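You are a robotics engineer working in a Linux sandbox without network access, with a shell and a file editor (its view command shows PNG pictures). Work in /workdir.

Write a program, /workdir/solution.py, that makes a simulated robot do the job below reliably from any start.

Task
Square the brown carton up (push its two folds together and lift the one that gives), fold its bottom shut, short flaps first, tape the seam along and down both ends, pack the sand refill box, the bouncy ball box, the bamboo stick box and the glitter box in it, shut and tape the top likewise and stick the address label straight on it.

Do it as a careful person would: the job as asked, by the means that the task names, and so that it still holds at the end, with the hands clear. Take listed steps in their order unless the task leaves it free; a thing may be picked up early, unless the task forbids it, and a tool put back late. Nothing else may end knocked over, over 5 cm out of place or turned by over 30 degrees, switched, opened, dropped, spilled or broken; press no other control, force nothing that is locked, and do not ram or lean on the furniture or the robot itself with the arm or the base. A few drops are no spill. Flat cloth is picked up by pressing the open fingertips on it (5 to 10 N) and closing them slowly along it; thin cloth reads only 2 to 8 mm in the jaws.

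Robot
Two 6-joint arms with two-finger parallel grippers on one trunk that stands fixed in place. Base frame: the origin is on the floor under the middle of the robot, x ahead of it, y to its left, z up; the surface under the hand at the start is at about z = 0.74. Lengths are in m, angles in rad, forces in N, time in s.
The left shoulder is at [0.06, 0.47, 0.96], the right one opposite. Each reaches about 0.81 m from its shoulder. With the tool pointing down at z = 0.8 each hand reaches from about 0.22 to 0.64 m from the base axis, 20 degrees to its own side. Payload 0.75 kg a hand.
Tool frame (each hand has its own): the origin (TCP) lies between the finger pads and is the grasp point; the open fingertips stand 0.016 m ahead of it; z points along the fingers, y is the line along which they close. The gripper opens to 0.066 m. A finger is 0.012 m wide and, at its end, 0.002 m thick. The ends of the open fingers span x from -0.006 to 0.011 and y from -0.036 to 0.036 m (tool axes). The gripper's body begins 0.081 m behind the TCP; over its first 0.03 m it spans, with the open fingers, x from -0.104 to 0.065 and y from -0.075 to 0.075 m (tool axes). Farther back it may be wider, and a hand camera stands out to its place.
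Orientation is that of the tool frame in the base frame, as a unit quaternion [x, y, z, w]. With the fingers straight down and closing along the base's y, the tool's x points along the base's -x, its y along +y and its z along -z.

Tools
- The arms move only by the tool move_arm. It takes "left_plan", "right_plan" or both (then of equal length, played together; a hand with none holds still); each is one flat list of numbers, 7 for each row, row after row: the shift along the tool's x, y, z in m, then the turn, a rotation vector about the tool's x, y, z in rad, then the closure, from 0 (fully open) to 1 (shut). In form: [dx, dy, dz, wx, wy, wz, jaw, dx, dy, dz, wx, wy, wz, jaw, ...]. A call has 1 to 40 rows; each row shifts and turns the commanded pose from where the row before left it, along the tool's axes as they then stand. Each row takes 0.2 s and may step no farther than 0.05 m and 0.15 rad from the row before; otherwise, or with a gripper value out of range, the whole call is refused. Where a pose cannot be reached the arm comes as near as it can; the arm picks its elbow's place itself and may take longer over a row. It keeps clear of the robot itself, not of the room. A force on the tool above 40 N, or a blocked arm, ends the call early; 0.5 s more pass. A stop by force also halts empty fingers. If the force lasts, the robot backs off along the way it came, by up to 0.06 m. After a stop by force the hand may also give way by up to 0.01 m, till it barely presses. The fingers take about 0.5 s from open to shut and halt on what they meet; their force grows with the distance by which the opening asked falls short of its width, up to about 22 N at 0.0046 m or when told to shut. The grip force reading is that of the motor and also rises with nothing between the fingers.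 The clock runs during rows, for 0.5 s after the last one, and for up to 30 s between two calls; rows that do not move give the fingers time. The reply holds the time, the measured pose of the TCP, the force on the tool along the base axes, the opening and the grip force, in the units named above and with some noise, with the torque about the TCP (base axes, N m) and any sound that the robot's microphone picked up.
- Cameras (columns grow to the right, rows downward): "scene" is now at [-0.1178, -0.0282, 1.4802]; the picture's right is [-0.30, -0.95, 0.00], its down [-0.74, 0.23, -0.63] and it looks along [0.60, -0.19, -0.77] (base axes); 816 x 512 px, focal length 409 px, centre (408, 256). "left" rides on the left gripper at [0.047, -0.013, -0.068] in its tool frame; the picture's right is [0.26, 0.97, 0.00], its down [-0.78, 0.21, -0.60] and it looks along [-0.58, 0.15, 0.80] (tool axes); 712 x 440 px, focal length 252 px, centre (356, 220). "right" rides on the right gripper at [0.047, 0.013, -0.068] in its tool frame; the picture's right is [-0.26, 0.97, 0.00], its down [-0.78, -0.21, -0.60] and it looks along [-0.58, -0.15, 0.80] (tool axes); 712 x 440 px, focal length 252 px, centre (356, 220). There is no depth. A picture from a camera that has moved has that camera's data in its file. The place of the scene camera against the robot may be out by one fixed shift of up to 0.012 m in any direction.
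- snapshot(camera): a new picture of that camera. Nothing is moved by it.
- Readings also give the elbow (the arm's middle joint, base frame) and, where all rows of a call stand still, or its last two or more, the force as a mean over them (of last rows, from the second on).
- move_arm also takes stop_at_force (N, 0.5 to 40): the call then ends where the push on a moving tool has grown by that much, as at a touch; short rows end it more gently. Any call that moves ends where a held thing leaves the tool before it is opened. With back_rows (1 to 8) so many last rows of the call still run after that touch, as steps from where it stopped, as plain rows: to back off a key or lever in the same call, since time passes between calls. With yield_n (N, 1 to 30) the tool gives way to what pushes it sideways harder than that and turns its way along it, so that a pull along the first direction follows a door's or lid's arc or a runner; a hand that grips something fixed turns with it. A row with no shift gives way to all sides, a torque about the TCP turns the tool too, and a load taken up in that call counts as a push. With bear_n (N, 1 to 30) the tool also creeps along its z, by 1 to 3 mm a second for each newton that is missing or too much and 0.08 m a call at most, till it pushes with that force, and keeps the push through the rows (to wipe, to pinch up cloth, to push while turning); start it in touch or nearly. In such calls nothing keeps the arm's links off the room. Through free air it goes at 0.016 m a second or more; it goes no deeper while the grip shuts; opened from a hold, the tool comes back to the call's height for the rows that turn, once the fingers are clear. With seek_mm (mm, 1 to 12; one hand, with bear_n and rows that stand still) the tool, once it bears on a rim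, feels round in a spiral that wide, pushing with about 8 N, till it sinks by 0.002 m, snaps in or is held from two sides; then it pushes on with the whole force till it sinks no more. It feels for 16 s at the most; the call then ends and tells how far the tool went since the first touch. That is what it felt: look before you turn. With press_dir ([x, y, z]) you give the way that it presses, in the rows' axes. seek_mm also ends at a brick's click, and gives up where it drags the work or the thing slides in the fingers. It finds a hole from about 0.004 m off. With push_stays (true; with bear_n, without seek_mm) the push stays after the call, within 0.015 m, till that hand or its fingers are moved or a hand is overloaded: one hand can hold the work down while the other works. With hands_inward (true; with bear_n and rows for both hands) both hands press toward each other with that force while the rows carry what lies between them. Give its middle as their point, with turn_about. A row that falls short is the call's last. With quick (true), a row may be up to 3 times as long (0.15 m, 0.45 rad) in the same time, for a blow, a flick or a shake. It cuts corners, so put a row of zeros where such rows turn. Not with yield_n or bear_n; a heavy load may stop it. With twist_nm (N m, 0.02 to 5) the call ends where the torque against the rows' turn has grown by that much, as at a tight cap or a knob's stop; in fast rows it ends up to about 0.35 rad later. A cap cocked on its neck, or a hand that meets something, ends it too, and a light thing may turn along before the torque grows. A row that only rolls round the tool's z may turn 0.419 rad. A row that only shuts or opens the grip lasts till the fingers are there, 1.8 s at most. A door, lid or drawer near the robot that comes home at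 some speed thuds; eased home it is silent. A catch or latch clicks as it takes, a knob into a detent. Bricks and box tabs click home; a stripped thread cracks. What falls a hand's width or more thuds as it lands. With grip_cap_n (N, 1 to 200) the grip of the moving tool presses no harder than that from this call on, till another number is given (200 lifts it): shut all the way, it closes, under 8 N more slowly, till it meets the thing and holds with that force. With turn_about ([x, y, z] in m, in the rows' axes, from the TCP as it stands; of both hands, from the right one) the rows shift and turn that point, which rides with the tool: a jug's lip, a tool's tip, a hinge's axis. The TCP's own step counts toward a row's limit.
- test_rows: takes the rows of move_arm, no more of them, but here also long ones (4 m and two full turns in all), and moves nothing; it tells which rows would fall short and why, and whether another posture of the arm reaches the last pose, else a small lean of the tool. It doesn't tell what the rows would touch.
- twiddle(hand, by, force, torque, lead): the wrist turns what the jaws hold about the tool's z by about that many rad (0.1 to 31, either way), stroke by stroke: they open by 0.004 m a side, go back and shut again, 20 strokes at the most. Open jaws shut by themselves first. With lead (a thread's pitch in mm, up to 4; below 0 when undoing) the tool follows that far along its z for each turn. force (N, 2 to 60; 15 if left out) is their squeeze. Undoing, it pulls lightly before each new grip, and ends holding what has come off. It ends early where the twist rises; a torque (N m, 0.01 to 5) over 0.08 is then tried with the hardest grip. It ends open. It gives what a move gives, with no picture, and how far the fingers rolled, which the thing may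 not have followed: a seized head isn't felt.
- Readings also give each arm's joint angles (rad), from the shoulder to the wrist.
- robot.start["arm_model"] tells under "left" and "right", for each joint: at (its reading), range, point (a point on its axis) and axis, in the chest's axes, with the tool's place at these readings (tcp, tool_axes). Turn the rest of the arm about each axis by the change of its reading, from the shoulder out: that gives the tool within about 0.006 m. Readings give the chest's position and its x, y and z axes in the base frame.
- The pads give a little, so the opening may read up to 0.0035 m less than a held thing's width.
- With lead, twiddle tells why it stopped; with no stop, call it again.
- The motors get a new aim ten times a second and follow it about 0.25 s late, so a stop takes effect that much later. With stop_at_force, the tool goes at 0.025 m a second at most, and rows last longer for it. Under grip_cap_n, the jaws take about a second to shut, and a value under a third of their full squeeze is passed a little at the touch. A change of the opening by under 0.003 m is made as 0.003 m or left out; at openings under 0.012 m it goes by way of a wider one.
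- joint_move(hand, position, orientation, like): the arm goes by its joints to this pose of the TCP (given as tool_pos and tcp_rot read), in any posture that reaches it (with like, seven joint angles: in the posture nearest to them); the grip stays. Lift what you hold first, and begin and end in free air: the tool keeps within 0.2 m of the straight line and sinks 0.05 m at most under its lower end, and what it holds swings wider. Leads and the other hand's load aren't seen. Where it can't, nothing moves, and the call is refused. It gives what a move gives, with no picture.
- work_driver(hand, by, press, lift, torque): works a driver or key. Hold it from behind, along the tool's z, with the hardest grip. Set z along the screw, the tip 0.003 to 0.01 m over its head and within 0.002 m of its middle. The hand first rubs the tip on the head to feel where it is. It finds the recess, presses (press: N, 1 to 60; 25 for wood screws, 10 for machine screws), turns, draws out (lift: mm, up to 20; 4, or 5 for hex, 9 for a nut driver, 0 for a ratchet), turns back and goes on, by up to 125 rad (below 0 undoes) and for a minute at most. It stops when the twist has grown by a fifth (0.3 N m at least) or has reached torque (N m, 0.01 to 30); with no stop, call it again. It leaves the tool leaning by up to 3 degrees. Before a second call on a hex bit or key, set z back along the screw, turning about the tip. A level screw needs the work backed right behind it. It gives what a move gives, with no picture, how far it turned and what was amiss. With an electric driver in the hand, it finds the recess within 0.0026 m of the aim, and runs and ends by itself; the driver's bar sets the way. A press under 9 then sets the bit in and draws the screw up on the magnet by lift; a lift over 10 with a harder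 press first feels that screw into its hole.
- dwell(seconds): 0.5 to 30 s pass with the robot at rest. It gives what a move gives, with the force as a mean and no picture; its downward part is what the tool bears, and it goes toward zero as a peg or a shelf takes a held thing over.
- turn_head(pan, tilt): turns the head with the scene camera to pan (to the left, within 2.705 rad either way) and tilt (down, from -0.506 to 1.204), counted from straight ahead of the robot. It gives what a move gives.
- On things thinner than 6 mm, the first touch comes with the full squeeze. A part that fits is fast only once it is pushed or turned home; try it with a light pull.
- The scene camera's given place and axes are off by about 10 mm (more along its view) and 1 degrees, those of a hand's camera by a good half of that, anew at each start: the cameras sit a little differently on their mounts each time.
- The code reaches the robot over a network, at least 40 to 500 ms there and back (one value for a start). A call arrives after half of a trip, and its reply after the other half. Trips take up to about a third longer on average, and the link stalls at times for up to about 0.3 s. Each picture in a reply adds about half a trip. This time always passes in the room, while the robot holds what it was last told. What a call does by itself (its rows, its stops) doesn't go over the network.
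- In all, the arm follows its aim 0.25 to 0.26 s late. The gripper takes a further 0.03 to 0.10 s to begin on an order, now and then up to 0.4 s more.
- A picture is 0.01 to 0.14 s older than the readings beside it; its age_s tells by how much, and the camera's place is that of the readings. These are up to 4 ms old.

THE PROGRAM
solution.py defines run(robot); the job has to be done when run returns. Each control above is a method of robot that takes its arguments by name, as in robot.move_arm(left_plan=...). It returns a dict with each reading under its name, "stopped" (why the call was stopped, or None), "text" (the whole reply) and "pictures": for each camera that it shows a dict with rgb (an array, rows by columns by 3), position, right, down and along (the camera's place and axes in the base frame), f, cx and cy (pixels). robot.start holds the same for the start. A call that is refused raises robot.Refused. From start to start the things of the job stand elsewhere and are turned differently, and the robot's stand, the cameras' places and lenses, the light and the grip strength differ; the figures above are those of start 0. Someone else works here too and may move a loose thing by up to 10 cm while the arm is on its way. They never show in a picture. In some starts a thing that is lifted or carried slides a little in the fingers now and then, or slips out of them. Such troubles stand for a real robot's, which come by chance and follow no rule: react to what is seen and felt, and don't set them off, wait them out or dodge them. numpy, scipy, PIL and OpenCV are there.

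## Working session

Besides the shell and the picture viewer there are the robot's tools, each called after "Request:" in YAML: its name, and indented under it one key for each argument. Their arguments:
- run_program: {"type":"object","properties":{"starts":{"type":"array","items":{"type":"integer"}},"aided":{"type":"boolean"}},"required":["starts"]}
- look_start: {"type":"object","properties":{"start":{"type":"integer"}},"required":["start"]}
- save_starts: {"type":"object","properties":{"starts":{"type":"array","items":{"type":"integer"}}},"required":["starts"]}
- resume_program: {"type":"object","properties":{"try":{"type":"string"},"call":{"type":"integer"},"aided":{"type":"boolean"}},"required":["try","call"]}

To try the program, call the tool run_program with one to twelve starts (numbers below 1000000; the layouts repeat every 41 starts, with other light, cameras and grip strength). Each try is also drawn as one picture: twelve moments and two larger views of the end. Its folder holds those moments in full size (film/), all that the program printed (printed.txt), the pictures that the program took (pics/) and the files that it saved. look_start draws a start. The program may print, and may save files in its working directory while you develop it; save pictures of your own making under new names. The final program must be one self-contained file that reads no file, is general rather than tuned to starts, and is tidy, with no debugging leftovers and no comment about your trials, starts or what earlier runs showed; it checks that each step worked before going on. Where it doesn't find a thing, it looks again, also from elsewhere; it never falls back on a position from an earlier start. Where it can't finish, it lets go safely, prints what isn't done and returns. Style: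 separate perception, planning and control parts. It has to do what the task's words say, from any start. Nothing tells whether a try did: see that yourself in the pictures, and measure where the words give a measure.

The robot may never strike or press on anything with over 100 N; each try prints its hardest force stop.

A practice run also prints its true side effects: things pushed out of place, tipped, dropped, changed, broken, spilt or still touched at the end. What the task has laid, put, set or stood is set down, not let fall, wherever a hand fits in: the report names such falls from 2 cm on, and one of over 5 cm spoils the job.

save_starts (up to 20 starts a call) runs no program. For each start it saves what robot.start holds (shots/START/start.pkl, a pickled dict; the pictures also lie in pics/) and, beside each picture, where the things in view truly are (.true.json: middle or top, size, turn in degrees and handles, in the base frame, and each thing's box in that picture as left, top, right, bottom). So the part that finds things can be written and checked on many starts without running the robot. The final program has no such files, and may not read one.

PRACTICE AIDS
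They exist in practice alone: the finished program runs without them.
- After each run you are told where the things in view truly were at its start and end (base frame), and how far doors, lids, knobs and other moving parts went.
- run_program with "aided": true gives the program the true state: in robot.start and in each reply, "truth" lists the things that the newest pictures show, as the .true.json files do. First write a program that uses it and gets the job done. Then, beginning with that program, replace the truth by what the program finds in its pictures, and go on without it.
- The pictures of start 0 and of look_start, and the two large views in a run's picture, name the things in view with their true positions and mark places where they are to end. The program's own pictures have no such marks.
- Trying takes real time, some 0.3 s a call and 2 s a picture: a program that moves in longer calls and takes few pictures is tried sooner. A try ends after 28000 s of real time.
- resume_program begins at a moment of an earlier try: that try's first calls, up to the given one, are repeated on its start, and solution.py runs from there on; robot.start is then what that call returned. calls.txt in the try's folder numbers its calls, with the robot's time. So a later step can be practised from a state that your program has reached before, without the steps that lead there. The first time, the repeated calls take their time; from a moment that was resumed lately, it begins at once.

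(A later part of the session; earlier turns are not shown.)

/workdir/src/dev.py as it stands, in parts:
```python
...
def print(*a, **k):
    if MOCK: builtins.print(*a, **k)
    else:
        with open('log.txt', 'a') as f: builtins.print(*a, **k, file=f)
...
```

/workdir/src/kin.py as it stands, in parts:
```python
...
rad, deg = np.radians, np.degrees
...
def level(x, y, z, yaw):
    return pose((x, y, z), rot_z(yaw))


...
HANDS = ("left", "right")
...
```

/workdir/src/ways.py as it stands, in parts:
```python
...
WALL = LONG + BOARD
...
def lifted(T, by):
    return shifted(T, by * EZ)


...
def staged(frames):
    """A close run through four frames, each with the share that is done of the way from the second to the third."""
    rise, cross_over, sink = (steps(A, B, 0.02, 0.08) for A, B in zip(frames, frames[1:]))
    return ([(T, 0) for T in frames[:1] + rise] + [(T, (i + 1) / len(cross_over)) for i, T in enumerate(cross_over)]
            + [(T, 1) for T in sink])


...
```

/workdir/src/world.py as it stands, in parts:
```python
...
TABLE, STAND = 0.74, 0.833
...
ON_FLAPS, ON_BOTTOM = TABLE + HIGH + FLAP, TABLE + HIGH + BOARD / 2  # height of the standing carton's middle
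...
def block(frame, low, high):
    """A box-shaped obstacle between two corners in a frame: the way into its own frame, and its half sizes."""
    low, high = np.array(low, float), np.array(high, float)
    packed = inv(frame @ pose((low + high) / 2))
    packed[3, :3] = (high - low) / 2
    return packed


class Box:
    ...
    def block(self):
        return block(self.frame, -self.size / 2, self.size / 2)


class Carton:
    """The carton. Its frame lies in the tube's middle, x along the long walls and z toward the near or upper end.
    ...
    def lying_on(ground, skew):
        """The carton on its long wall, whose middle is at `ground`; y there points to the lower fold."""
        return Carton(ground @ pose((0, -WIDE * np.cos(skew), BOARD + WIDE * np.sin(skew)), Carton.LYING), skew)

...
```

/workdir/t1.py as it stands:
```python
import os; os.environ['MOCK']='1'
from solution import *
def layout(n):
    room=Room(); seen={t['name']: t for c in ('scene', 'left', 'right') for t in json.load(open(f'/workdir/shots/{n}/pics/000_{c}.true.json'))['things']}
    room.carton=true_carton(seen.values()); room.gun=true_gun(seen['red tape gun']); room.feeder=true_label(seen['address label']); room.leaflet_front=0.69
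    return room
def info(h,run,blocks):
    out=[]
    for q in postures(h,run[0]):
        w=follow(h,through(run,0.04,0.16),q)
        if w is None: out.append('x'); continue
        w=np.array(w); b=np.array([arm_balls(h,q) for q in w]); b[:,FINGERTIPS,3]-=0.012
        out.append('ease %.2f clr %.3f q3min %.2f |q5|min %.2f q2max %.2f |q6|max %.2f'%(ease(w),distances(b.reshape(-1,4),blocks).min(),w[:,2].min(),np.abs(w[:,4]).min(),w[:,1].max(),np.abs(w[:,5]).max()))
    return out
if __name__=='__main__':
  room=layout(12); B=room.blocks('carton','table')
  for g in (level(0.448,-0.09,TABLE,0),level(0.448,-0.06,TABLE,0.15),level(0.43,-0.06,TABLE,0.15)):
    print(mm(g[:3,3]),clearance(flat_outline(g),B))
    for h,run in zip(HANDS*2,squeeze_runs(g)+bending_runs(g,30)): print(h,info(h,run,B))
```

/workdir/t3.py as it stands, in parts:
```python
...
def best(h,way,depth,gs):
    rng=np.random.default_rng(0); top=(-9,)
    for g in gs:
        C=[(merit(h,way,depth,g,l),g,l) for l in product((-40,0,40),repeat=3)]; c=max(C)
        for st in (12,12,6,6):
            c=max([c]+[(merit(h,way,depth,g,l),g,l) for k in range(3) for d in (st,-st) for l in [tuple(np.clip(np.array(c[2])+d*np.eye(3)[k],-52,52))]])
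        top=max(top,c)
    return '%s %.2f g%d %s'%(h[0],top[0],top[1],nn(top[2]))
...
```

View /workdir/runs/050_start12/film.png

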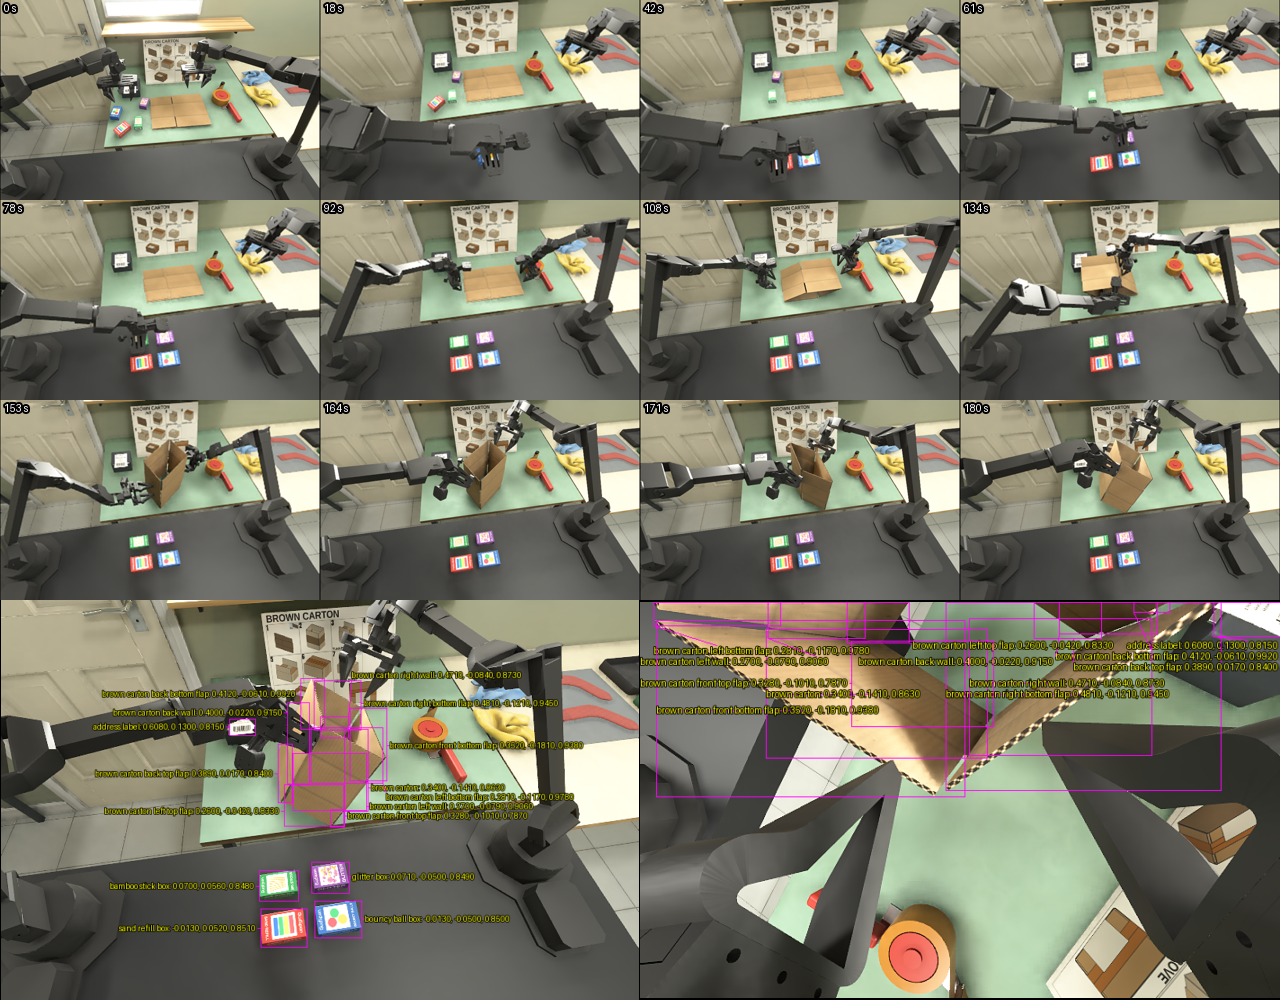

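```bash
cd /workdir; cat > t4.py <<'E'
from t3 import *
import t3
t3.BODY=np.array([block(np.eye(4),(-WALL,-0.0735,-0.1205),(WALL,0.0735,0.1205))])
def job(k):
    x,y,yaw=k; F=Carton.lying_on(level(x,y,TABLE,rad(yaw)),np.pi/2).frame; goal=level(0.39,-0.11,ON_FLAPS,rad(133))
    w=staged([F, lifted(F, ON_FLAPS + 0.031 - F[2, 3]), lifted(goal, 0.03), goal])[::2]
    return k,[best(h,w,0,(g,)) for h in HANDS for g in (50,-50,130,230)]
if __name__=='__main__':
  with Pool(2) as p:
    for r in p.imap(job,[(0.45,-0.15,0),(0.45,-0.1,0),(0.44,-0.12,15),(0.44,-0.12,-15)]): print(r,flush=True)
E
time timeout 500 python3 t4.py
```

```text
((0.45, -0.15, 0), ['l 1.77 g50 [24 28 40]', 'l -0.11 g-50 [-12 0 46]', 'l 0.29 g130 [0 52 -52]', 'l 1.33 g230 [-28 -18 -46]', 'r -1.98 g50 [52 52 -52]', 'r 1.52 g-50 [-52 40 40]', 'r 0.61 g130 [46 -12 -34]', 'r -3.00 g230 [52 52 52]'])
((0.45, -0.1, 0), ['l 1.98 g50 [28 22 40]', 'l -0.03 g-50 [-46 0 46]', 'l 0.29 g130 [0 52 -52]', 'l 1.33 g230 [-28 -22 -46]', 'r -1.98 g50 [52 52 -52]', 'r 1.92 g-50 [-34 40 40]', 'r 0.78 g130 [46 -6 -28]', 'r -3.00 g230 [52 52 52]'])
((0.44, -0.12, 15), ['l 2.03 g50 [24 6 34]', 'l 0.59 g-50 [-16 -6 -34]', 'l 0.77 g130 [52 52 34]', 'l 0.65 g230 [-18 -28 -34]', 'r 0.11 g50 [52 40 -16]', 'r 1.01 g-50 [-28 46 46]', 'r -1.03 g130 [6 0 -22]', 'r -3.00 g230 [52 52 52]'])
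((0.44, -0.12, -15), ['l 1.33 g50 [46 46 52]', 'l -3.00 g-50 [52 52 52]', 'l -3.00 g130 [52 52 52]', 'l 0.67 g230 [-46 -22 -40]', 'r 0.11 g50 [40 52 -16]', 'r 1.90 g-50 [-46 40 40]', 'r 1.45 g130 [40 0 -34]', 'r -3.00 g230 [52 52 52]'])
real	0m2.255s
user	0m3.829s
sys	0m0.069s
```

```bash
cd /workdir; wc -l src/*.py; cat mk.sh; cat src/head.py src/kin.py src/world.py
```

```text
  249 src/ctl.py
  159 src/dev.py
   19 src/head.py
  480 src/job.py
  167 src/kin.py
  130 src/plan.py
    0 src/see.py
  303 src/ways.py
  125 src/world.py
 1632 total
#!/bin/bash
# ./mk.sh final | ./mk.sh dev "resume=['049_start12'], stop=5"
cd /workdir; P="src/head.py src/kin.py src/world.py src/see.py src/plan.py src/ways.py src/ctl.py src/job.py"
if [ "$1" = final ]; then cat $P > solution.py; else cat $P src/dev.py $3 > solution.py; echo "CFG.update($2)" >> solution.py; fi
python3 -c "import solution"
"""Erects, tapes, packs, shuts and labels a carton with two arms.

Parts: geometry and kinematics, a model of the things, perception, planning, control, and the job itself.
Lengths are in m, forces in N; angles are in rad, except those of flaps, leans and the gun's pitch (degrees).
"""
from functools import partial
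from itertools import product

import cv2
import numpy as np
from scipy.ndimage import map_coordinates
from scipy.optimize import least_squares
from scipy.spatial.transform import Rotation


class Trouble(Exception):
    """A step cannot be done as planned."""


# ---------------------------------------------------------------- geometry

EX, EY, EZ = np.eye(3)
rad, deg = np.radians, np.degrees


def vec(*v):
    return np.array(v, float)


def unit(v):
    v = np.asarray(v, float)
    return v / np.linalg.norm(v)


def turn(w):
    """Rotation matrix of a rotation vector."""
    return cv2.Rodrigues(np.asarray(w, float))[0]


def turn_of(R):
    """Rotation vector of a rotation matrix."""
    axis = 0.5 * vec(R[2, 1] - R[1, 2], R[0, 2] - R[2, 0], R[1, 0] - R[0, 1])
    sine, cosine = np.linalg.norm(axis), (np.trace(R) - 1) / 2
    if cosine < -0.99:
        return Rotation.from_matrix(R).as_rotvec()
    return axis * np.arctan2(sine, cosine) / max(sine, 1e-12)


def rot_x(a):
    c, s = np.cos(a), np.sin(a)
    return np.array([[1, 0, 0], [0, c, -s], [0, s, c]])


def rot_y(a):
    c, s = np.cos(a), np.sin(a)
    return np.array([[c, 0, s], [0, 1, 0], [-s, 0, c]])


def rot_z(a):
    c, s = np.cos(a), np.sin(a)
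    return np.array([[c, -s, 0], [s, c, 0], [0, 0, 1]])


def wrap(a, period=2 * np.pi):
    return (a + period / 2) % period - period / 2


def pose(p=(0, 0, 0), R=None):
    T = np.eye(4)
    T[:3, 3] = p
    if R is not None:
        T[:3, :3] = R
    return T


def inv(T):
    return pose(-T[:3, :3].T @ T[:3, 3], T[:3, :3].T)


def apply(T, points):
    return np.asarray(points, float) @ T[:3, :3].T + T[:3, 3]


def shifted(T, d):
    return pose(T[:3, 3] + d, T[:3, :3])


def level(x, y, z, yaw):
    return pose((x, y, z), rot_z(yaw))


def yaw_of(T):
    return np.arctan2(T[1, 0], T[0, 0])


def cross(a, b):
    return vec(a[1] * b[2] - a[2] * b[1], a[2] * b[0] - a[0] * b[2], a[0] * b[1] - a[1] * b[0])


def axes(z, y):
    """Tool axes with the fingers along z, closing as nearly as possible along y."""
    z = unit(z)
    y = unit(np.asarray(y, float) - z * np.dot(y, z))
    return np.column_stack([cross(y, z), y, z])


def blend(A, B, s):
    R = A[:3, :3] @ turn(s * turn_of(A[:3, :3].T @ B[:3, :3]))
    return pose(A[:3, 3] + s * (B[:3, 3] - A[:3, 3]), R)


def gap(A, B):
    """Distance and angle between two poses."""
    c = (np.trace(A[:3, :3].T @ B[:3, :3]) - 1) / 2
    return np.linalg.norm(B[:3, 3] - A[:3, 3]), np.arccos(np.clip(c, -1, 1))


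def steps(A, B, shift=0.03, angle=0.12):
    """Poses on the straight way from A to B, A left out."""
    d, a = gap(A, B)
    n = int(max(1, np.ceil(d / shift), np.ceil(a / angle)))
    return [blend(A, B, (i + 1) / n) for i in range(n)]


def through(poses, shift=0.03, angle=0.12):
    """Poses on the straight ways from each pose to the next, the first left out."""
    return [T for A, B in zip(poses, poses[1:]) for T in steps(A, B, shift, angle)]


# -------------------------------------------------------------- kinematics

HANDS = ("left", "right")
SIDE = {"left": 1, "right": -1}
JAW_SPAN, TIP = 0.066, 0.016
SHOULDER = {"left": vec(0.06, 0.47, 0.96), "right": vec(0.06, -0.47, 0.96)}
JOINT_SIGN = {"left": vec(-1, 1, 1, -1, 1, -1), "right": np.ones(6)}
JOINT_LOW = vec(-3.05, -1.81, 0.04, -3.05, -1.83, -3.05)
JOINT_HIGH = vec(3.05, 1.22, 3.10, 3.05, 2.19, 3.05)
UPPER_ARM, FOREARM, HAND = vec(0.05955, 0, 0.3), 0.3, 0.1997
FLANGE = np.array([[0.0, 0, 1], [0, 1, 0], [-1, 0, 0]])


def joints_of(reading, hand):
    return np.delete(np.array(reading[hand + "_joint angles"], float), 2) * JOINT_SIGN[hand]


def chain(hand, q):
    """Tool pose, elbow, wrist and the six joint axes for joint angles q."""
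    R1 = rot_z(q[0])
    R2 = R1 @ rot_y(q[1])
    elbow = SHOULDER[hand] + R2 @ UPPER_ARM
    R3 = R2 @ rot_y(q[2] - np.pi / 2)
    wrist = elbow + FOREARM * R3[:, 0]
    R4 = R3 @ rot_x(q[3])
    R5 = R4 @ rot_y(q[4])
    T = pose(wrist + HAND * R5[:, 0], R5 @ rot_x(q[5]) @ FLANGE)
    return T, elbow, wrist, np.array([EZ, R1[:, 1], R1[:, 1], R3[:, 0], R4[:, 1], R5[:, 0]])


def forward(hand, q):
    return chain(hand, q)[0]


def postures(hand, T, margin=0.03):
    """All elbow-up joint solutions for a tool pose that keep within the joints' ranges."""
    w = T[:3, 3] - HAND * T[:3, 2] - SHOULDER[hand]
    upper, r, d = np.linalg.norm(UPPER_ARM), np.hypot(w[0], w[1]), np.linalg.norm(w)
    if not 0.1 < d < upper + FOREARM - 0.002:
        return []
    lean = np.arctan2(UPPER_ARM[0], UPPER_ARM[2])
    at_shoulder = np.arccos((upper ** 2 + d ** 2 - FOREARM ** 2) / (2 * upper * d))
    at_elbow = np.arccos((upper ** 2 + FOREARM ** 2 - d ** 2) / (2 * upper * FOREARM))
    arm = [np.arctan2(w[1], w[0]), np.arctan2(r, w[2]) - at_shoulder - lean, np.pi - at_elbow + lean]
    M = (rot_z(arm[0]) @ rot_y(arm[1] + arm[2] - np.pi / 2)).T @ T[:3, :3] @ FLANGE.T
    found = []
    for s in (1, -1):
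        q = vec(*arm, np.arctan2(s * M[1, 0], -s * M[2, 0]), s * np.arccos(np.clip(M[0, 0], -1, 1)),
                np.arctan2(s * M[0, 1], s * M[0, 2]))
        if np.all(q > JOINT_LOW + margin) and np.all(q < JOINT_HIGH - margin):
            found.append(q)
    return found


def inverse(hand, T, near, margin=0.03):
    """The joint solution nearest to `near`, or None."""
    return min(postures(hand, T, margin), key=lambda q: np.abs(q - near).sum(), default=None)


# ------------------------------------------------------- model of the things

TABLE, STAND = 0.74, 0.833
BOARD, FLAP = 0.0035, 0.07
LONG, WIDE, HIGH = 0.1, 0.07, 0.0505  # half the carton's inner sizes
ON_FLAPS, ON_BOTTOM = TABLE + HIGH + FLAP, TABLE + HIGH + BOARD / 2  # height of the standing carton's middle
SAND, BALL, BAMBOO, GLITTER = "sand refill box", "bouncy ball box", "bamboo stick box", "glitter box"
BOX_SIZES = {SAND: (0.08, 0.05, 0.036), BALL: (0.08, 0.05, 0.034), BAMBOO: (0.074, 0.044, 0.03),
             GLITTER: (0.07, 0.046, 0.032)}
LABEL_HALF, LABEL_Z = vec(0.057, 0.038, 0), 0.815
ROLLER, ROLLER_RADIUS = vec(0.235, -0.0335, 0), 0.012  # in the gun's frame, whose origin is the handle's middle
GUN_Z = 0.769
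GUN_BALLS = np.array([[-0.045, 0, 0, 0.02], [0.0, 0, 0, 0.02], [0.05, 0, 0, 0.02], [0.12, 0.02, 0, 0.04],
                      [0.15, 0.03, 0, 0.04], [0.18, -0.015, 0, 0.035], [0.225, -0.025, 0, 0.028]])
CORNERS = np.array(list(product((-1, 1), repeat=3)), float)


def block(frame, low, high):
    """A box-shaped obstacle between two corners in a frame: the way into its own frame, and its half sizes."""
    low, high = np.array(low, float), np.array(high, float)
    packed = inv(frame @ pose((low + high) / 2))
    packed[3, :3] = (high - low) / 2
    return packed


class Box:
    """A box that lies on a face; x runs along its length and z points up."""

    def __init__(self, frame, size):
        self.frame, self.size = frame, np.array(size, float)

    def corners(self):
        return apply(self.frame, CORNERS * self.size / 2)

    def block(self):
        return block(self.frame, -self.size / 2, self.size / 2)


class Carton:
    """The carton. Its frame lies in the tube's middle, x along the long walls and z toward the near or upper end.

    `skew` is the angle between the long walls and the end walls. `flaps` holds how far the flaps of the +x, +y, -x
    and -y wall are folded inward, first at the +z end and then at the other.
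    """

    LYING = np.column_stack([EY, -EZ, -EX])

    def __init__(self, frame, skew=np.pi / 2, flaps=None):
        self.frame, self.skew = frame, skew
        self.flaps = np.zeros((2, 4)) if flaps is None else np.array(flaps, float)

    @staticmethod
    def lying_on(ground, skew):
        """The carton on its long wall, whose middle is at `ground`; y there points to the lower fold."""
        return Carton(ground @ pose((0, -WIDE * np.cos(skew), BOARD + WIDE * np.sin(skew)), Carton.LYING), skew)

    def ground(self):
        return self.frame @ inv(Carton.lying_on(np.eye(4), self.skew).frame)

    def rim(self):
        return self.frame @ pose(HIGH * EZ)

    def with_flaps(self, short=None, long=None):
        """The same carton with the flaps at its +z end at other angles."""
        flaps = self.flaps.copy()
        for first, angle in enumerate((short, long)):
            if angle is not None:
                flaps[0, first::2] = angle
        return Carton(self.frame, self.skew, flaps)

    def panels(self):
        """The eight corners of each wall and flap."""
        slant, found = vec(np.cos(self.skew), np.sin(self.skew), 0), []
        walls = [(LONG * EX, WIDE * slant, cross(slant, EZ), HIGH - BOARD), (WIDE * slant, LONG * EX, EY, HIGH)]
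        for k, sign in enumerate((1, 1, -1, -1)):
            middle, along, out, hinge = walls[k % 2]
            middle, out = sign * (middle + out * BOARD / 2), sign * out
            found.append(middle + CORNERS @ np.array([along, out * BOARD / 2, hinge * EZ]))
            for end, angle in zip((EZ, -EZ), rad(self.flaps[:, k])):
                reach, face = end * np.cos(angle) - out * np.sin(angle), out * np.cos(angle) + end * np.sin(angle)
                spans = np.array([along - 0.002 * unit(along), face * BOARD / 2, reach * FLAP / 2])
                found.append(middle + hinge * end + reach * FLAP / 2 + CORNERS @ spans)
        return apply(self.frame, np.array(found))

    def block(self):
        corners = apply(inv(self.frame), self.panels().reshape(-1, 3))
        return block(self.frame, corners.min(axis=0), corners.max(axis=0))


class Room:
    """What is known of the things' places."""

    def __init__(self):
        self.carton, self.boxes, self.gun, self.feeder = None, {}, None, None
        self.table_front, self.table_left, self.leaflet_front = 0.26, 0.24, 0.62

    def furniture(self):
        base = np.eye(4)
        found = [block(base, (-0.2, -0.7, 0), (0.187, 0.7, STAND)), block(base, (-0.3, -0.04, 0), (-0.115, 0.04, 1.6)),
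                 block(pose((self.leaflet_front, 0, TABLE), rot_y(0.2)), (0, -0.6, 0), (0.4, 0.15, 0.4))]
        if self.feeder is not None:
            found += [block(self.feeder, (-0.034, -0.06, -0.08), (0.086, 0.06, 0.002)),
                      block(self.feeder, (-0.058, -0.039, -0.002), (0, 0.039, 0.002))]
        return found

    def gun_blocks(self):
        if self.gun is None:
            return []
        return [block(self.gun, (-0.065, -0.018, -0.03), (0.085, 0.018, 0.016)),
                block(self.gun, (0.085, -0.03, -0.03), (0.187, 0.073, 0.03)),
                block(self.gun, (0.187, -0.047, -0.03), (0.248, 0.005, 0.03))]

    def blocks(self, *without):
        """All obstacles but the named ones ("table", "carton", "gun" or a box)."""
        parts = {name: [box.block()] for name, box in self.boxes.items()}
        parts["table"] = [block(np.eye(4), (0.18, -1, 0), (1.2, 0.5, TABLE))]
        parts["gun"] = self.gun_blocks()
        parts["carton"] = [] if self.carton is None else [self.carton.block()]
        return np.array(self.furniture() + [b for name, part in parts.items() if name not in without for b in part])

    def inside_table(self, points):
        """How far the points keep from the table's near and left edge."""
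        return min(points[:, 0].min() - self.table_front, self.table_left - points[:, 1].max())
```

```bash
cd /workdir; cat src/plan.py src/ctl.py
```

```text
# -------------------------------------------------- planning: ways of the arms

HAND_BALLS = np.array(
    [[0, s * y, z, r] for s in (1, -1) for y, z, r in ((0.033, 0.012, 0.004), (0.04, -0.03, 0.018), (0.055, -0.10, 0.024))]
    + [[0, 0, 0.012, 0.004], [0, 0, -0.105, 0.03], [0, 0, -0.15, 0.036], [0, 0, -0.2, 0.042],
       [0.05, 0, -0.08, 0.018], [-0.05, 0, -0.105, 0.022], [-0.082, 0, -0.11, 0.028]])
FINGERTIPS = [0, 3, 6]
SINGULAR = 0.22
STIFFNESS = vec(200, 200, 300, 60, 60, 20)


def arm_balls(hand, q, load=None):
    """Balls (x, y, z, radius) that cover the hand, what it holds, and the forearm."""
    T, elbow, wrist, _ = chain(hand, q)
    own = HAND_BALLS if load is None else np.vstack([HAND_BALLS, load])
    forearm = [[*(wrist + (elbow - wrist) * s), 0.04] for s in (0.25, 0.5, 0.75, 1)]
    return np.vstack([np.column_stack([apply(T, own[:, :3]), own[:, 3]]), forearm])


def distances(balls, blocks):
    """The distance of each ball from the nearest obstacle."""
    local = balls[:, :3] @ blocks[:, :3, :3].transpose(0, 2, 1) + blocks[:, None, :3, 3]
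    out = np.abs(local) - blocks[:, None, 3, :3]
    return (np.linalg.norm(np.maximum(out, 0), axis=2) + np.minimum(out.max(axis=2), 0)).min(axis=0) - balls[:, 3]


def clearance(points, blocks):
    points = np.reshape(points, (-1, 3))
    return distances(np.column_stack([points, np.zeros(len(points))]), blocks).min()


def separation(a, b):
    return (np.linalg.norm(a[:, None, :3] - b[None, :, :3], axis=2) - a[:, None, 3] - b[None, :, 3]).min()


def ease(way):
    """How well postures keep from the joints' ends, the straight wrist and the stretched elbow: 1 is ample."""
    q = np.atleast_2d(way)
    return min((q - JOINT_LOW).min() / 0.2, (JOINT_HIGH - q).min() / 0.2, (np.abs(q[:, 4]).min() - 0.15) / 0.2,
               (q[:, 2].min() - 0.5) / 0.5)


def follow(hand, poses, q):
    """Joint angles along a close run of poses, beginning at q; None if the arm cannot follow."""
    way = [q]
    for T in poses:
        q = inverse(hand, T, way[-1])
        if q is None or np.abs(q - way[-1]).max() > 0.8 or q[4] * way[-1][4] < 0:
            return None
        way.append(q)
    return way


def rate(hand, poses, blocks):
    """Merit (1 is ample, 0 is just possible) and first joint angles of each posture that can follow the poses."""
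    if not all(postures(hand, T) for T in poses):
        return []
    run, found = through(poses, 0.04, 0.16), []
    for q in postures(hand, poses[0]):
        way = follow(hand, run, q)
        if way is not None:
            balls = np.array([arm_balls(hand, q) for q in way])
            balls[:, FINGERTIPS, 3] -= 0.012
            found.append((min(ease(way), distances(balls.reshape(-1, 4), blocks).min() / 0.02, 1.0), way[0]))
    return found


def choose(hand, options, blocks, near=None):
    """The best of the options (key, poses), listed by preference, as (merit, key, first joint angles)."""
    best, best_worth = (-np.inf, None, None), -np.inf
    for i, (key, poses) in enumerate(options):
        handicap = 0.5 * i / max(len(options), 8)
        if 1 - handicap <= best_worth:
            break
        for merit, q in rate(hand, poses, blocks):
            detour = 0 if near is None else 0.02 * np.abs(q - near).sum() + 0.1 * (q[4] * near[4] < 0)
            worth = merit - handicap - detour - (merit <= 0)
            if worth > best_worth:
                best, best_worth = (merit, key, q), worth
    return best


def between(corners, step=0.07):
    """Joint angles along straight lines in joint space."""
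    return [corners[0]] + [a + (b - a) * s for a, b in zip(corners, corners[1:])
                           for s in np.linspace(0, 1, 2 + int(np.abs(b - a).max() / step))[1:]]


def free_way(hand, start, goal, blocks, other, load=None, wanted=0.025):
    """Corners of a joint path that keeps clear of the obstacles and of the other arm's balls."""
    def room(q):
        balls = arm_balls(hand, q, load)
        return min(distances(balls, blocks).min(), separation(balls, other) - 0.01)

    def raised(q, by):
        return np.clip(q + by * vec(0, -1, 0.25, 0, 0, 0), JOINT_LOW + 0.05, JOINT_HIGH - 0.05)

    def risen(q, by):
        if by == 0:
            return q
        way = follow(hand, steps(forward(hand, q), shifted(forward(hand, q), by * EZ)), q)
        return way[-1] if way and ease(way[-1]) > 0 else raised(q, 2.2 * by)

    ends = room(start), room(goal)
    best = (-np.inf, None)
    for a, b, c in sorted(product((0, 0.06, 0.14), (0, 0.06, 0.14), (0, 0.3, 0.7)), key=lambda k: np.dot(k, (1, 1, 0.4))):
        first, last = risen(start, a), risen(goal, b)
        middle = [raised((first + last) / 2, c)]
        if start[4] * goal[4] < 0:
            middle = [np.r_[middle[0][:4], (SINGULAR + 0.05) * np.sign(q[4]), middle[0][5]] for q in (start, goal)]
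        corners = [start, first, *middle, last, goal]
        way = np.array(between(corners))
        moved = [np.abs(way - q).max(axis=1) for q in (start, goal)]
        needed = np.minimum(wanted, np.minimum(ends[0] + 0.04 * moved[0], ends[1] + 0.04 * moved[1]) - 0.004)
        spare = min(room(q) - n for q, n in zip(way, needed))
        best = max(best, (spare, corners), key=lambda k: k[0])
        if spare >= 0:
            break
    if best[0] < -0.02:
        raise Trouble(f"there is no free way for the {hand} arm")
    return best[1]


def pushing(hand, q, point, force):
    """The aim with which a point of the tool, held up at posture q, pushes with a force."""
    T, elbow, wrist, joint_axes = chain(hand, q)
    levers = apply(T, point) - np.array([SHOULDER[hand]] * 2 + [elbow] + [wrist] * 3)
    return q + np.cross(joint_axes, levers) @ force / STIFFNESS


# ----------------------------------------------------------------- control

ROW_SHIFT, ROW_TURN, ROWS_PER_CALL = 0.048, 0.145, 40


def read_pose(reading, hand):
    return pose(reading[hand + "_tool_pos"], Rotation.from_quat(reading[hand + "_tcp_rot"]).as_matrix())


class Arm:
    """One arm: its calibration, and the lead that its commands need to make up for joint friction."""

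    def __init__(self, hand, reading):
        self.hand = hand
        self.offset = np.zeros(6)
        self.command = read_pose(reading, hand)
        self.aim = joints_of(reading, hand)
        self.side = np.zeros(6)
        self.bias = np.zeros(6)
        self.load = None
        self.jaw = 0.0 if reading[hand + "_opening"] > 0.06 else 1.0

    def lag(self, q, side):
        """Reading minus command of each joint when it has last moved to the given side."""
        T, elbow, wrist, _ = chain(self.hand, q)
        out = rot_z(q[0])[:, 0]
        moment = 9.81 * out @ (0.775 * elbow + 1.125 * wrist + 0.07 * T[:3, 2] - 1.9 * SHOULDER[self.hand])
        rising = vec(-3.5, -18 + 1.2 * moment, -10, -1, 0, -4)
        falling = vec(2.5, 4.3 * moment - 1, 4.5, 7, 9, 3.5)
        return 0.0005 * ((1 + side) * rising + (1 - side) * falling) + self.bias

    def lead(self, q):
        """The pose to command so that the joints truly come to q."""
        self.side = np.clip(self.side + (q - self.aim) / 0.002, -1, 1)
        self.aim = q
        return forward(self.hand, q - self.offset - self.lag(q, self.side))


class Rig:
    """Both arms, moved by true poses in the base frame."""

    def __init__(self, robot):
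        self.robot = robot
        self.reading = robot.start if "left_tool_pos" in robot.start else robot.dwell(seconds=0.5)
        self.arms = {h: Arm(h, self.reading) for h in HANDS}
        self.sounds = ""

    def joints(self, hand):
        return joints_of(self.reading, hand) + self.arms[hand].offset

    def pose(self, hand):
        """Where the tool truly is."""
        q = joints_of(self.reading, hand)
        return read_pose(self.reading, hand) @ inv(forward(hand, q)) @ forward(hand, self.joints(hand))

    def aim(self, hand):
        """Where the tool was last sent."""
        return forward(hand, self.arms[hand].aim)

    def force(self, hand):
        return np.array(self.reading[hand + "_force"])

    def opening(self, hand):
        return self.reading[hand + "_opening"]

    def heard(self, sound):
        """Whether the sound was heard since this was last asked."""
        found, self.sounds = sound in self.sounds, ""
        return found

    def wait(self, seconds):
        self.reading = self.robot.dwell(seconds=seconds)

    def set_offset(self, hand, offset):
        arm = self.arms[hand]
        arm.aim, arm.offset = arm.aim + offset - arm.offset, np.array(offset)

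    def solve(self, hand, poses):
        """Joint angles along a run of poses."""
        q, out = self.arms[hand].aim, []
        for T in poses:
            q = inverse(hand, T, q, margin=0.0)
            if q is None:
                raise Trouble(f"the {hand} hand cannot reach {np.round(T[:3, 3], 2)}")
            out.append(q)
        return out

    def sweep(self, hand, *goals):
        """Joint angles along straight lines in joint space through the goals."""
        q, out = self.arms[hand].aim, []
        for goal in goals:
            if np.abs(goal - q).max() < 1e-4 and out:
                continue
            fine = [forward(hand, q + (goal - q) * s) for s in np.linspace(0, 1, 13)]
            widest = np.max([gap(A, B) for A, B in zip(fine, fine[1:])], axis=0) * 12
            n = int(np.ceil(max(widest[0] / 0.042, widest[1] / 0.135, np.abs(goal - q).max() / 0.2, 1)))
            out += [q + (goal - q) * (i + 1) / n for i in range(n)]
            q = goal
        return out

    def play(self, left=None, right=None, **options):
        """Run joint paths, both together. Returns why the run was stopped, or None."""
        paths = {h: list(p) for h, p in zip(HANDS, (left, right)) if p is not None}
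        n = max(map(len, paths.values()))
        last, rows = {h: self.arms[h].command for h in paths}, []
        for i in range(n):
            goal = {h: self.arms[h].lead(p[min(i, len(p) - 1)]) for h, p in paths.items()}
            parts = max(len(steps(last[h], goal[h], ROW_SHIFT, ROW_TURN)) for h in paths)
            rows += [{h: blend(last[h], goal[h], (k + 1) / parts) for h in paths} for k in range(parts)]
            last = goal
        for i in range(0, len(rows), ROWS_PER_CALL):
            stopped = self._call(rows[i:i + ROWS_PER_CALL], options)
            if stopped:
                return stopped
        return None

    def _call(self, rows, options):
        plans, began = {}, {h: self.arms[h].command for h in rows[0]}
        for hand in began:
            arm, plan = self.arms[hand], []
            for row in rows:
                step = inv(arm.command) @ row[hand]
                plan += [*step[:3, 3], *turn_of(step[:3, :3]), arm.jaw]
                arm.command = row[hand]
            plans[hand + "_plan"] = [float(v) for v in plan]
        self.reading = self.robot.move_arm(**plans, **options)
        self.sounds += "".join(line for line in self.reading["text"].splitlines() if "heard" in line)
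        stopped = self.reading["stopped"]
        behind = np.max([gap(read_pose(self.reading, h), self.arms[h].command) for h in began], axis=0)
        if not stopped and (behind[0] > 0.07 or behind[1] > 0.25):
            stopped = "the arm fell short"
        if stopped:
            for hand in began:
                self._resume(hand, [began[hand]] + [row[hand] for row in rows], "row's line" in stopped)
        return stopped

    def _resume(self, hand, way, on_the_way):
        """Take up the command where a stop has left it."""
        arm, at = self.arms[hand], read_pose(self.reading, hand)
        arm.command = at
        if on_the_way:
            fine = [blend(A, B, s) for A, B in zip(way, way[1:]) for s in np.linspace(0, 1, 11)]
            arm.command = min(fine, key=lambda T: np.dot(gap(T, at), (1, 0.05)))
        arm.aim, arm.side = self.joints(hand), np.zeros(6)

    def go(self, left=None, right=None, shift=0.03, angle=0.12, **options):
        """Move in straight lines to a pose, or through a list of poses; both hands keep in step."""
        runs = {h: [self.aim(h)] + (T if isinstance(T, list) else [T]) for h, T in zip(HANDS, (left, right)) if T is not None}
        poses = {h: [] for h in runs}
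        for i in range(1, min(map(len, runs.values()))):
            n = max(len(steps(run[i - 1], run[i], shift, angle)) for run in runs.values())
            for h, run in runs.items():
                poses[h] += [blend(run[i - 1], run[i], (k + 1) / n) for k in range(n)]
        return self.play(**{h: self.solve(h, run) for h, run in poses.items()}, **options)

    def travel(self, blocks, left=None, right=None):
        """Take the arms to the given joint angles by ways that keep clear of the obstacles and of each other."""
        now, failure = {h: self.arms[h].aim for h in HANDS}, None
        goals = {h: q for h, q in zip(HANDS, (left, right)) if q is not None and np.abs(q - now[h]).max() > 1e-3}
        for order in (list(goals), list(goals)[::-1]):
            stand, ways = dict(now), {}
            try:
                for hand in order:
                    other = HANDS[hand == "left"]
                    ways[hand] = free_way(hand, now[hand], goals[hand], blocks,
                                          arm_balls(other, stand[other], self.arms[other].load), self.arms[hand].load)
                    stand[hand] = goals[hand]
                break
            except Trouble as why:
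                ways, failure = None, why
        if ways is None:
            raise failure
        if len(ways) == 2 and all(now[h][4] * goals[h][4] > 0 for h in HANDS):
            paths = {h: self.sweep(h, *ways[h][1:]) for h in HANDS}
            together = [[arm_balls(h, paths[h][min(i, len(paths[h]) - 1)], self.arms[h].load) for h in HANDS]
                        for i in range(max(map(len, paths.values())))]
            if min(separation(*pair) for pair in together) > min(0.03, separation(*together[-1]) - 0.005):
                return self._unhindered(self.play(**paths))
        for hand, corners in ways.items():
            if corners[0][4] * corners[-1][4] < 0:
                self._unhindered(self.play(**{hand: self.sweep(hand, *corners[1:3])}))
                self.jump(hand, corners[3])
                corners = corners[3:]
            self._unhindered(self.play(**{hand: self.sweep(hand, *corners[1:])}))

    @staticmethod
    def _unhindered(stopped):
        if stopped:
            raise Trouble("an arm was stopped on its way")

    def begin(self, blocks, work_blocks, options, goals):
        """Choose each hand's best option (key, poses), travel to its first pose and return the keys.

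        `goals` holds joint angles for a hand that has no options.
        """
        keys, goals = {}, dict(goals)
        for hand, own in options.items():
            merit, keys[hand], goals[hand] = choose(hand, own, work_blocks, self.arms[hand].aim)
            if merit <= 0:
                raise Trouble(f"the {hand} hand cannot work at {np.round(own[0][1][-1][:3, 3], 2)}")
        self.travel(blocks, **goals)
        return keys

    def press(self, hand, poses, point, force):
        """Follow a close run of poses while a point of the tool pushes with a force."""
        return self.play(**{hand: [pushing(hand, q, point, force) for q in self.solve(hand, poses)]})

    def jump(self, hand, q):
        """Let the robot take the arm by its joints to q, also into another posture."""
        arm = self.arms[hand]
        before, T = (arm.aim, arm.side), arm.lead(q)
        like = np.insert((q - arm.offset) * JOINT_SIGN[hand], 2, 0.0)
        try:
            self.reading = self.robot.joint_move(hand=hand, position=T[:3, 3].tolist(), like=like.tolist(),
                                                 orientation=Rotation.from_matrix(T[:3, :3]).as_quat().tolist())
        except self.robot.Refused as why:
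            arm.aim, arm.side = before
            raise Trouble(f"the {hand} arm cannot change its posture: {why}")
        arm.command = T

    def settle(self, *hands, within=0.0015, tries=2):
        """In free air, bring the hands onto their aims and learn what the joints lag."""
        for _ in range(tries):
            paths = {}
            for hand in hands:
                arm, q = self.arms[hand], self.joints(hand)
                if np.dot(gap(self.pose(hand), self.aim(hand)), (1, 0.05)) > within:
                    miss = arm.aim - q
                    arm.bias = np.clip(arm.bias - 0.7 * miss * (np.abs(arm.side) > 0.9), -0.012, 0.012)
                    arm.side = np.where(np.abs(miss) > 0.0015, np.sign(miss), arm.side)
                    paths[hand] = [arm.aim]
            if not paths:
                return
            self.play(**paths)

    def grip(self, left=None, right=None, **options):
        """Set the fingers' opening in m and wait for them."""
        paths = {}
        for hand, width in zip(HANDS, (left, right)):
            if width is not None:
                self.set_jaw(hand, width)
                paths[hand] = [self.arms[hand].aim] * 2
        return self.play(**paths, **options)

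    def set_jaw(self, hand, width):
        """Set the fingers' opening in m for the next move."""
        self.arms[hand].jaw = float(np.clip(1 - width / JAW_SPAN, 0, 1))
```

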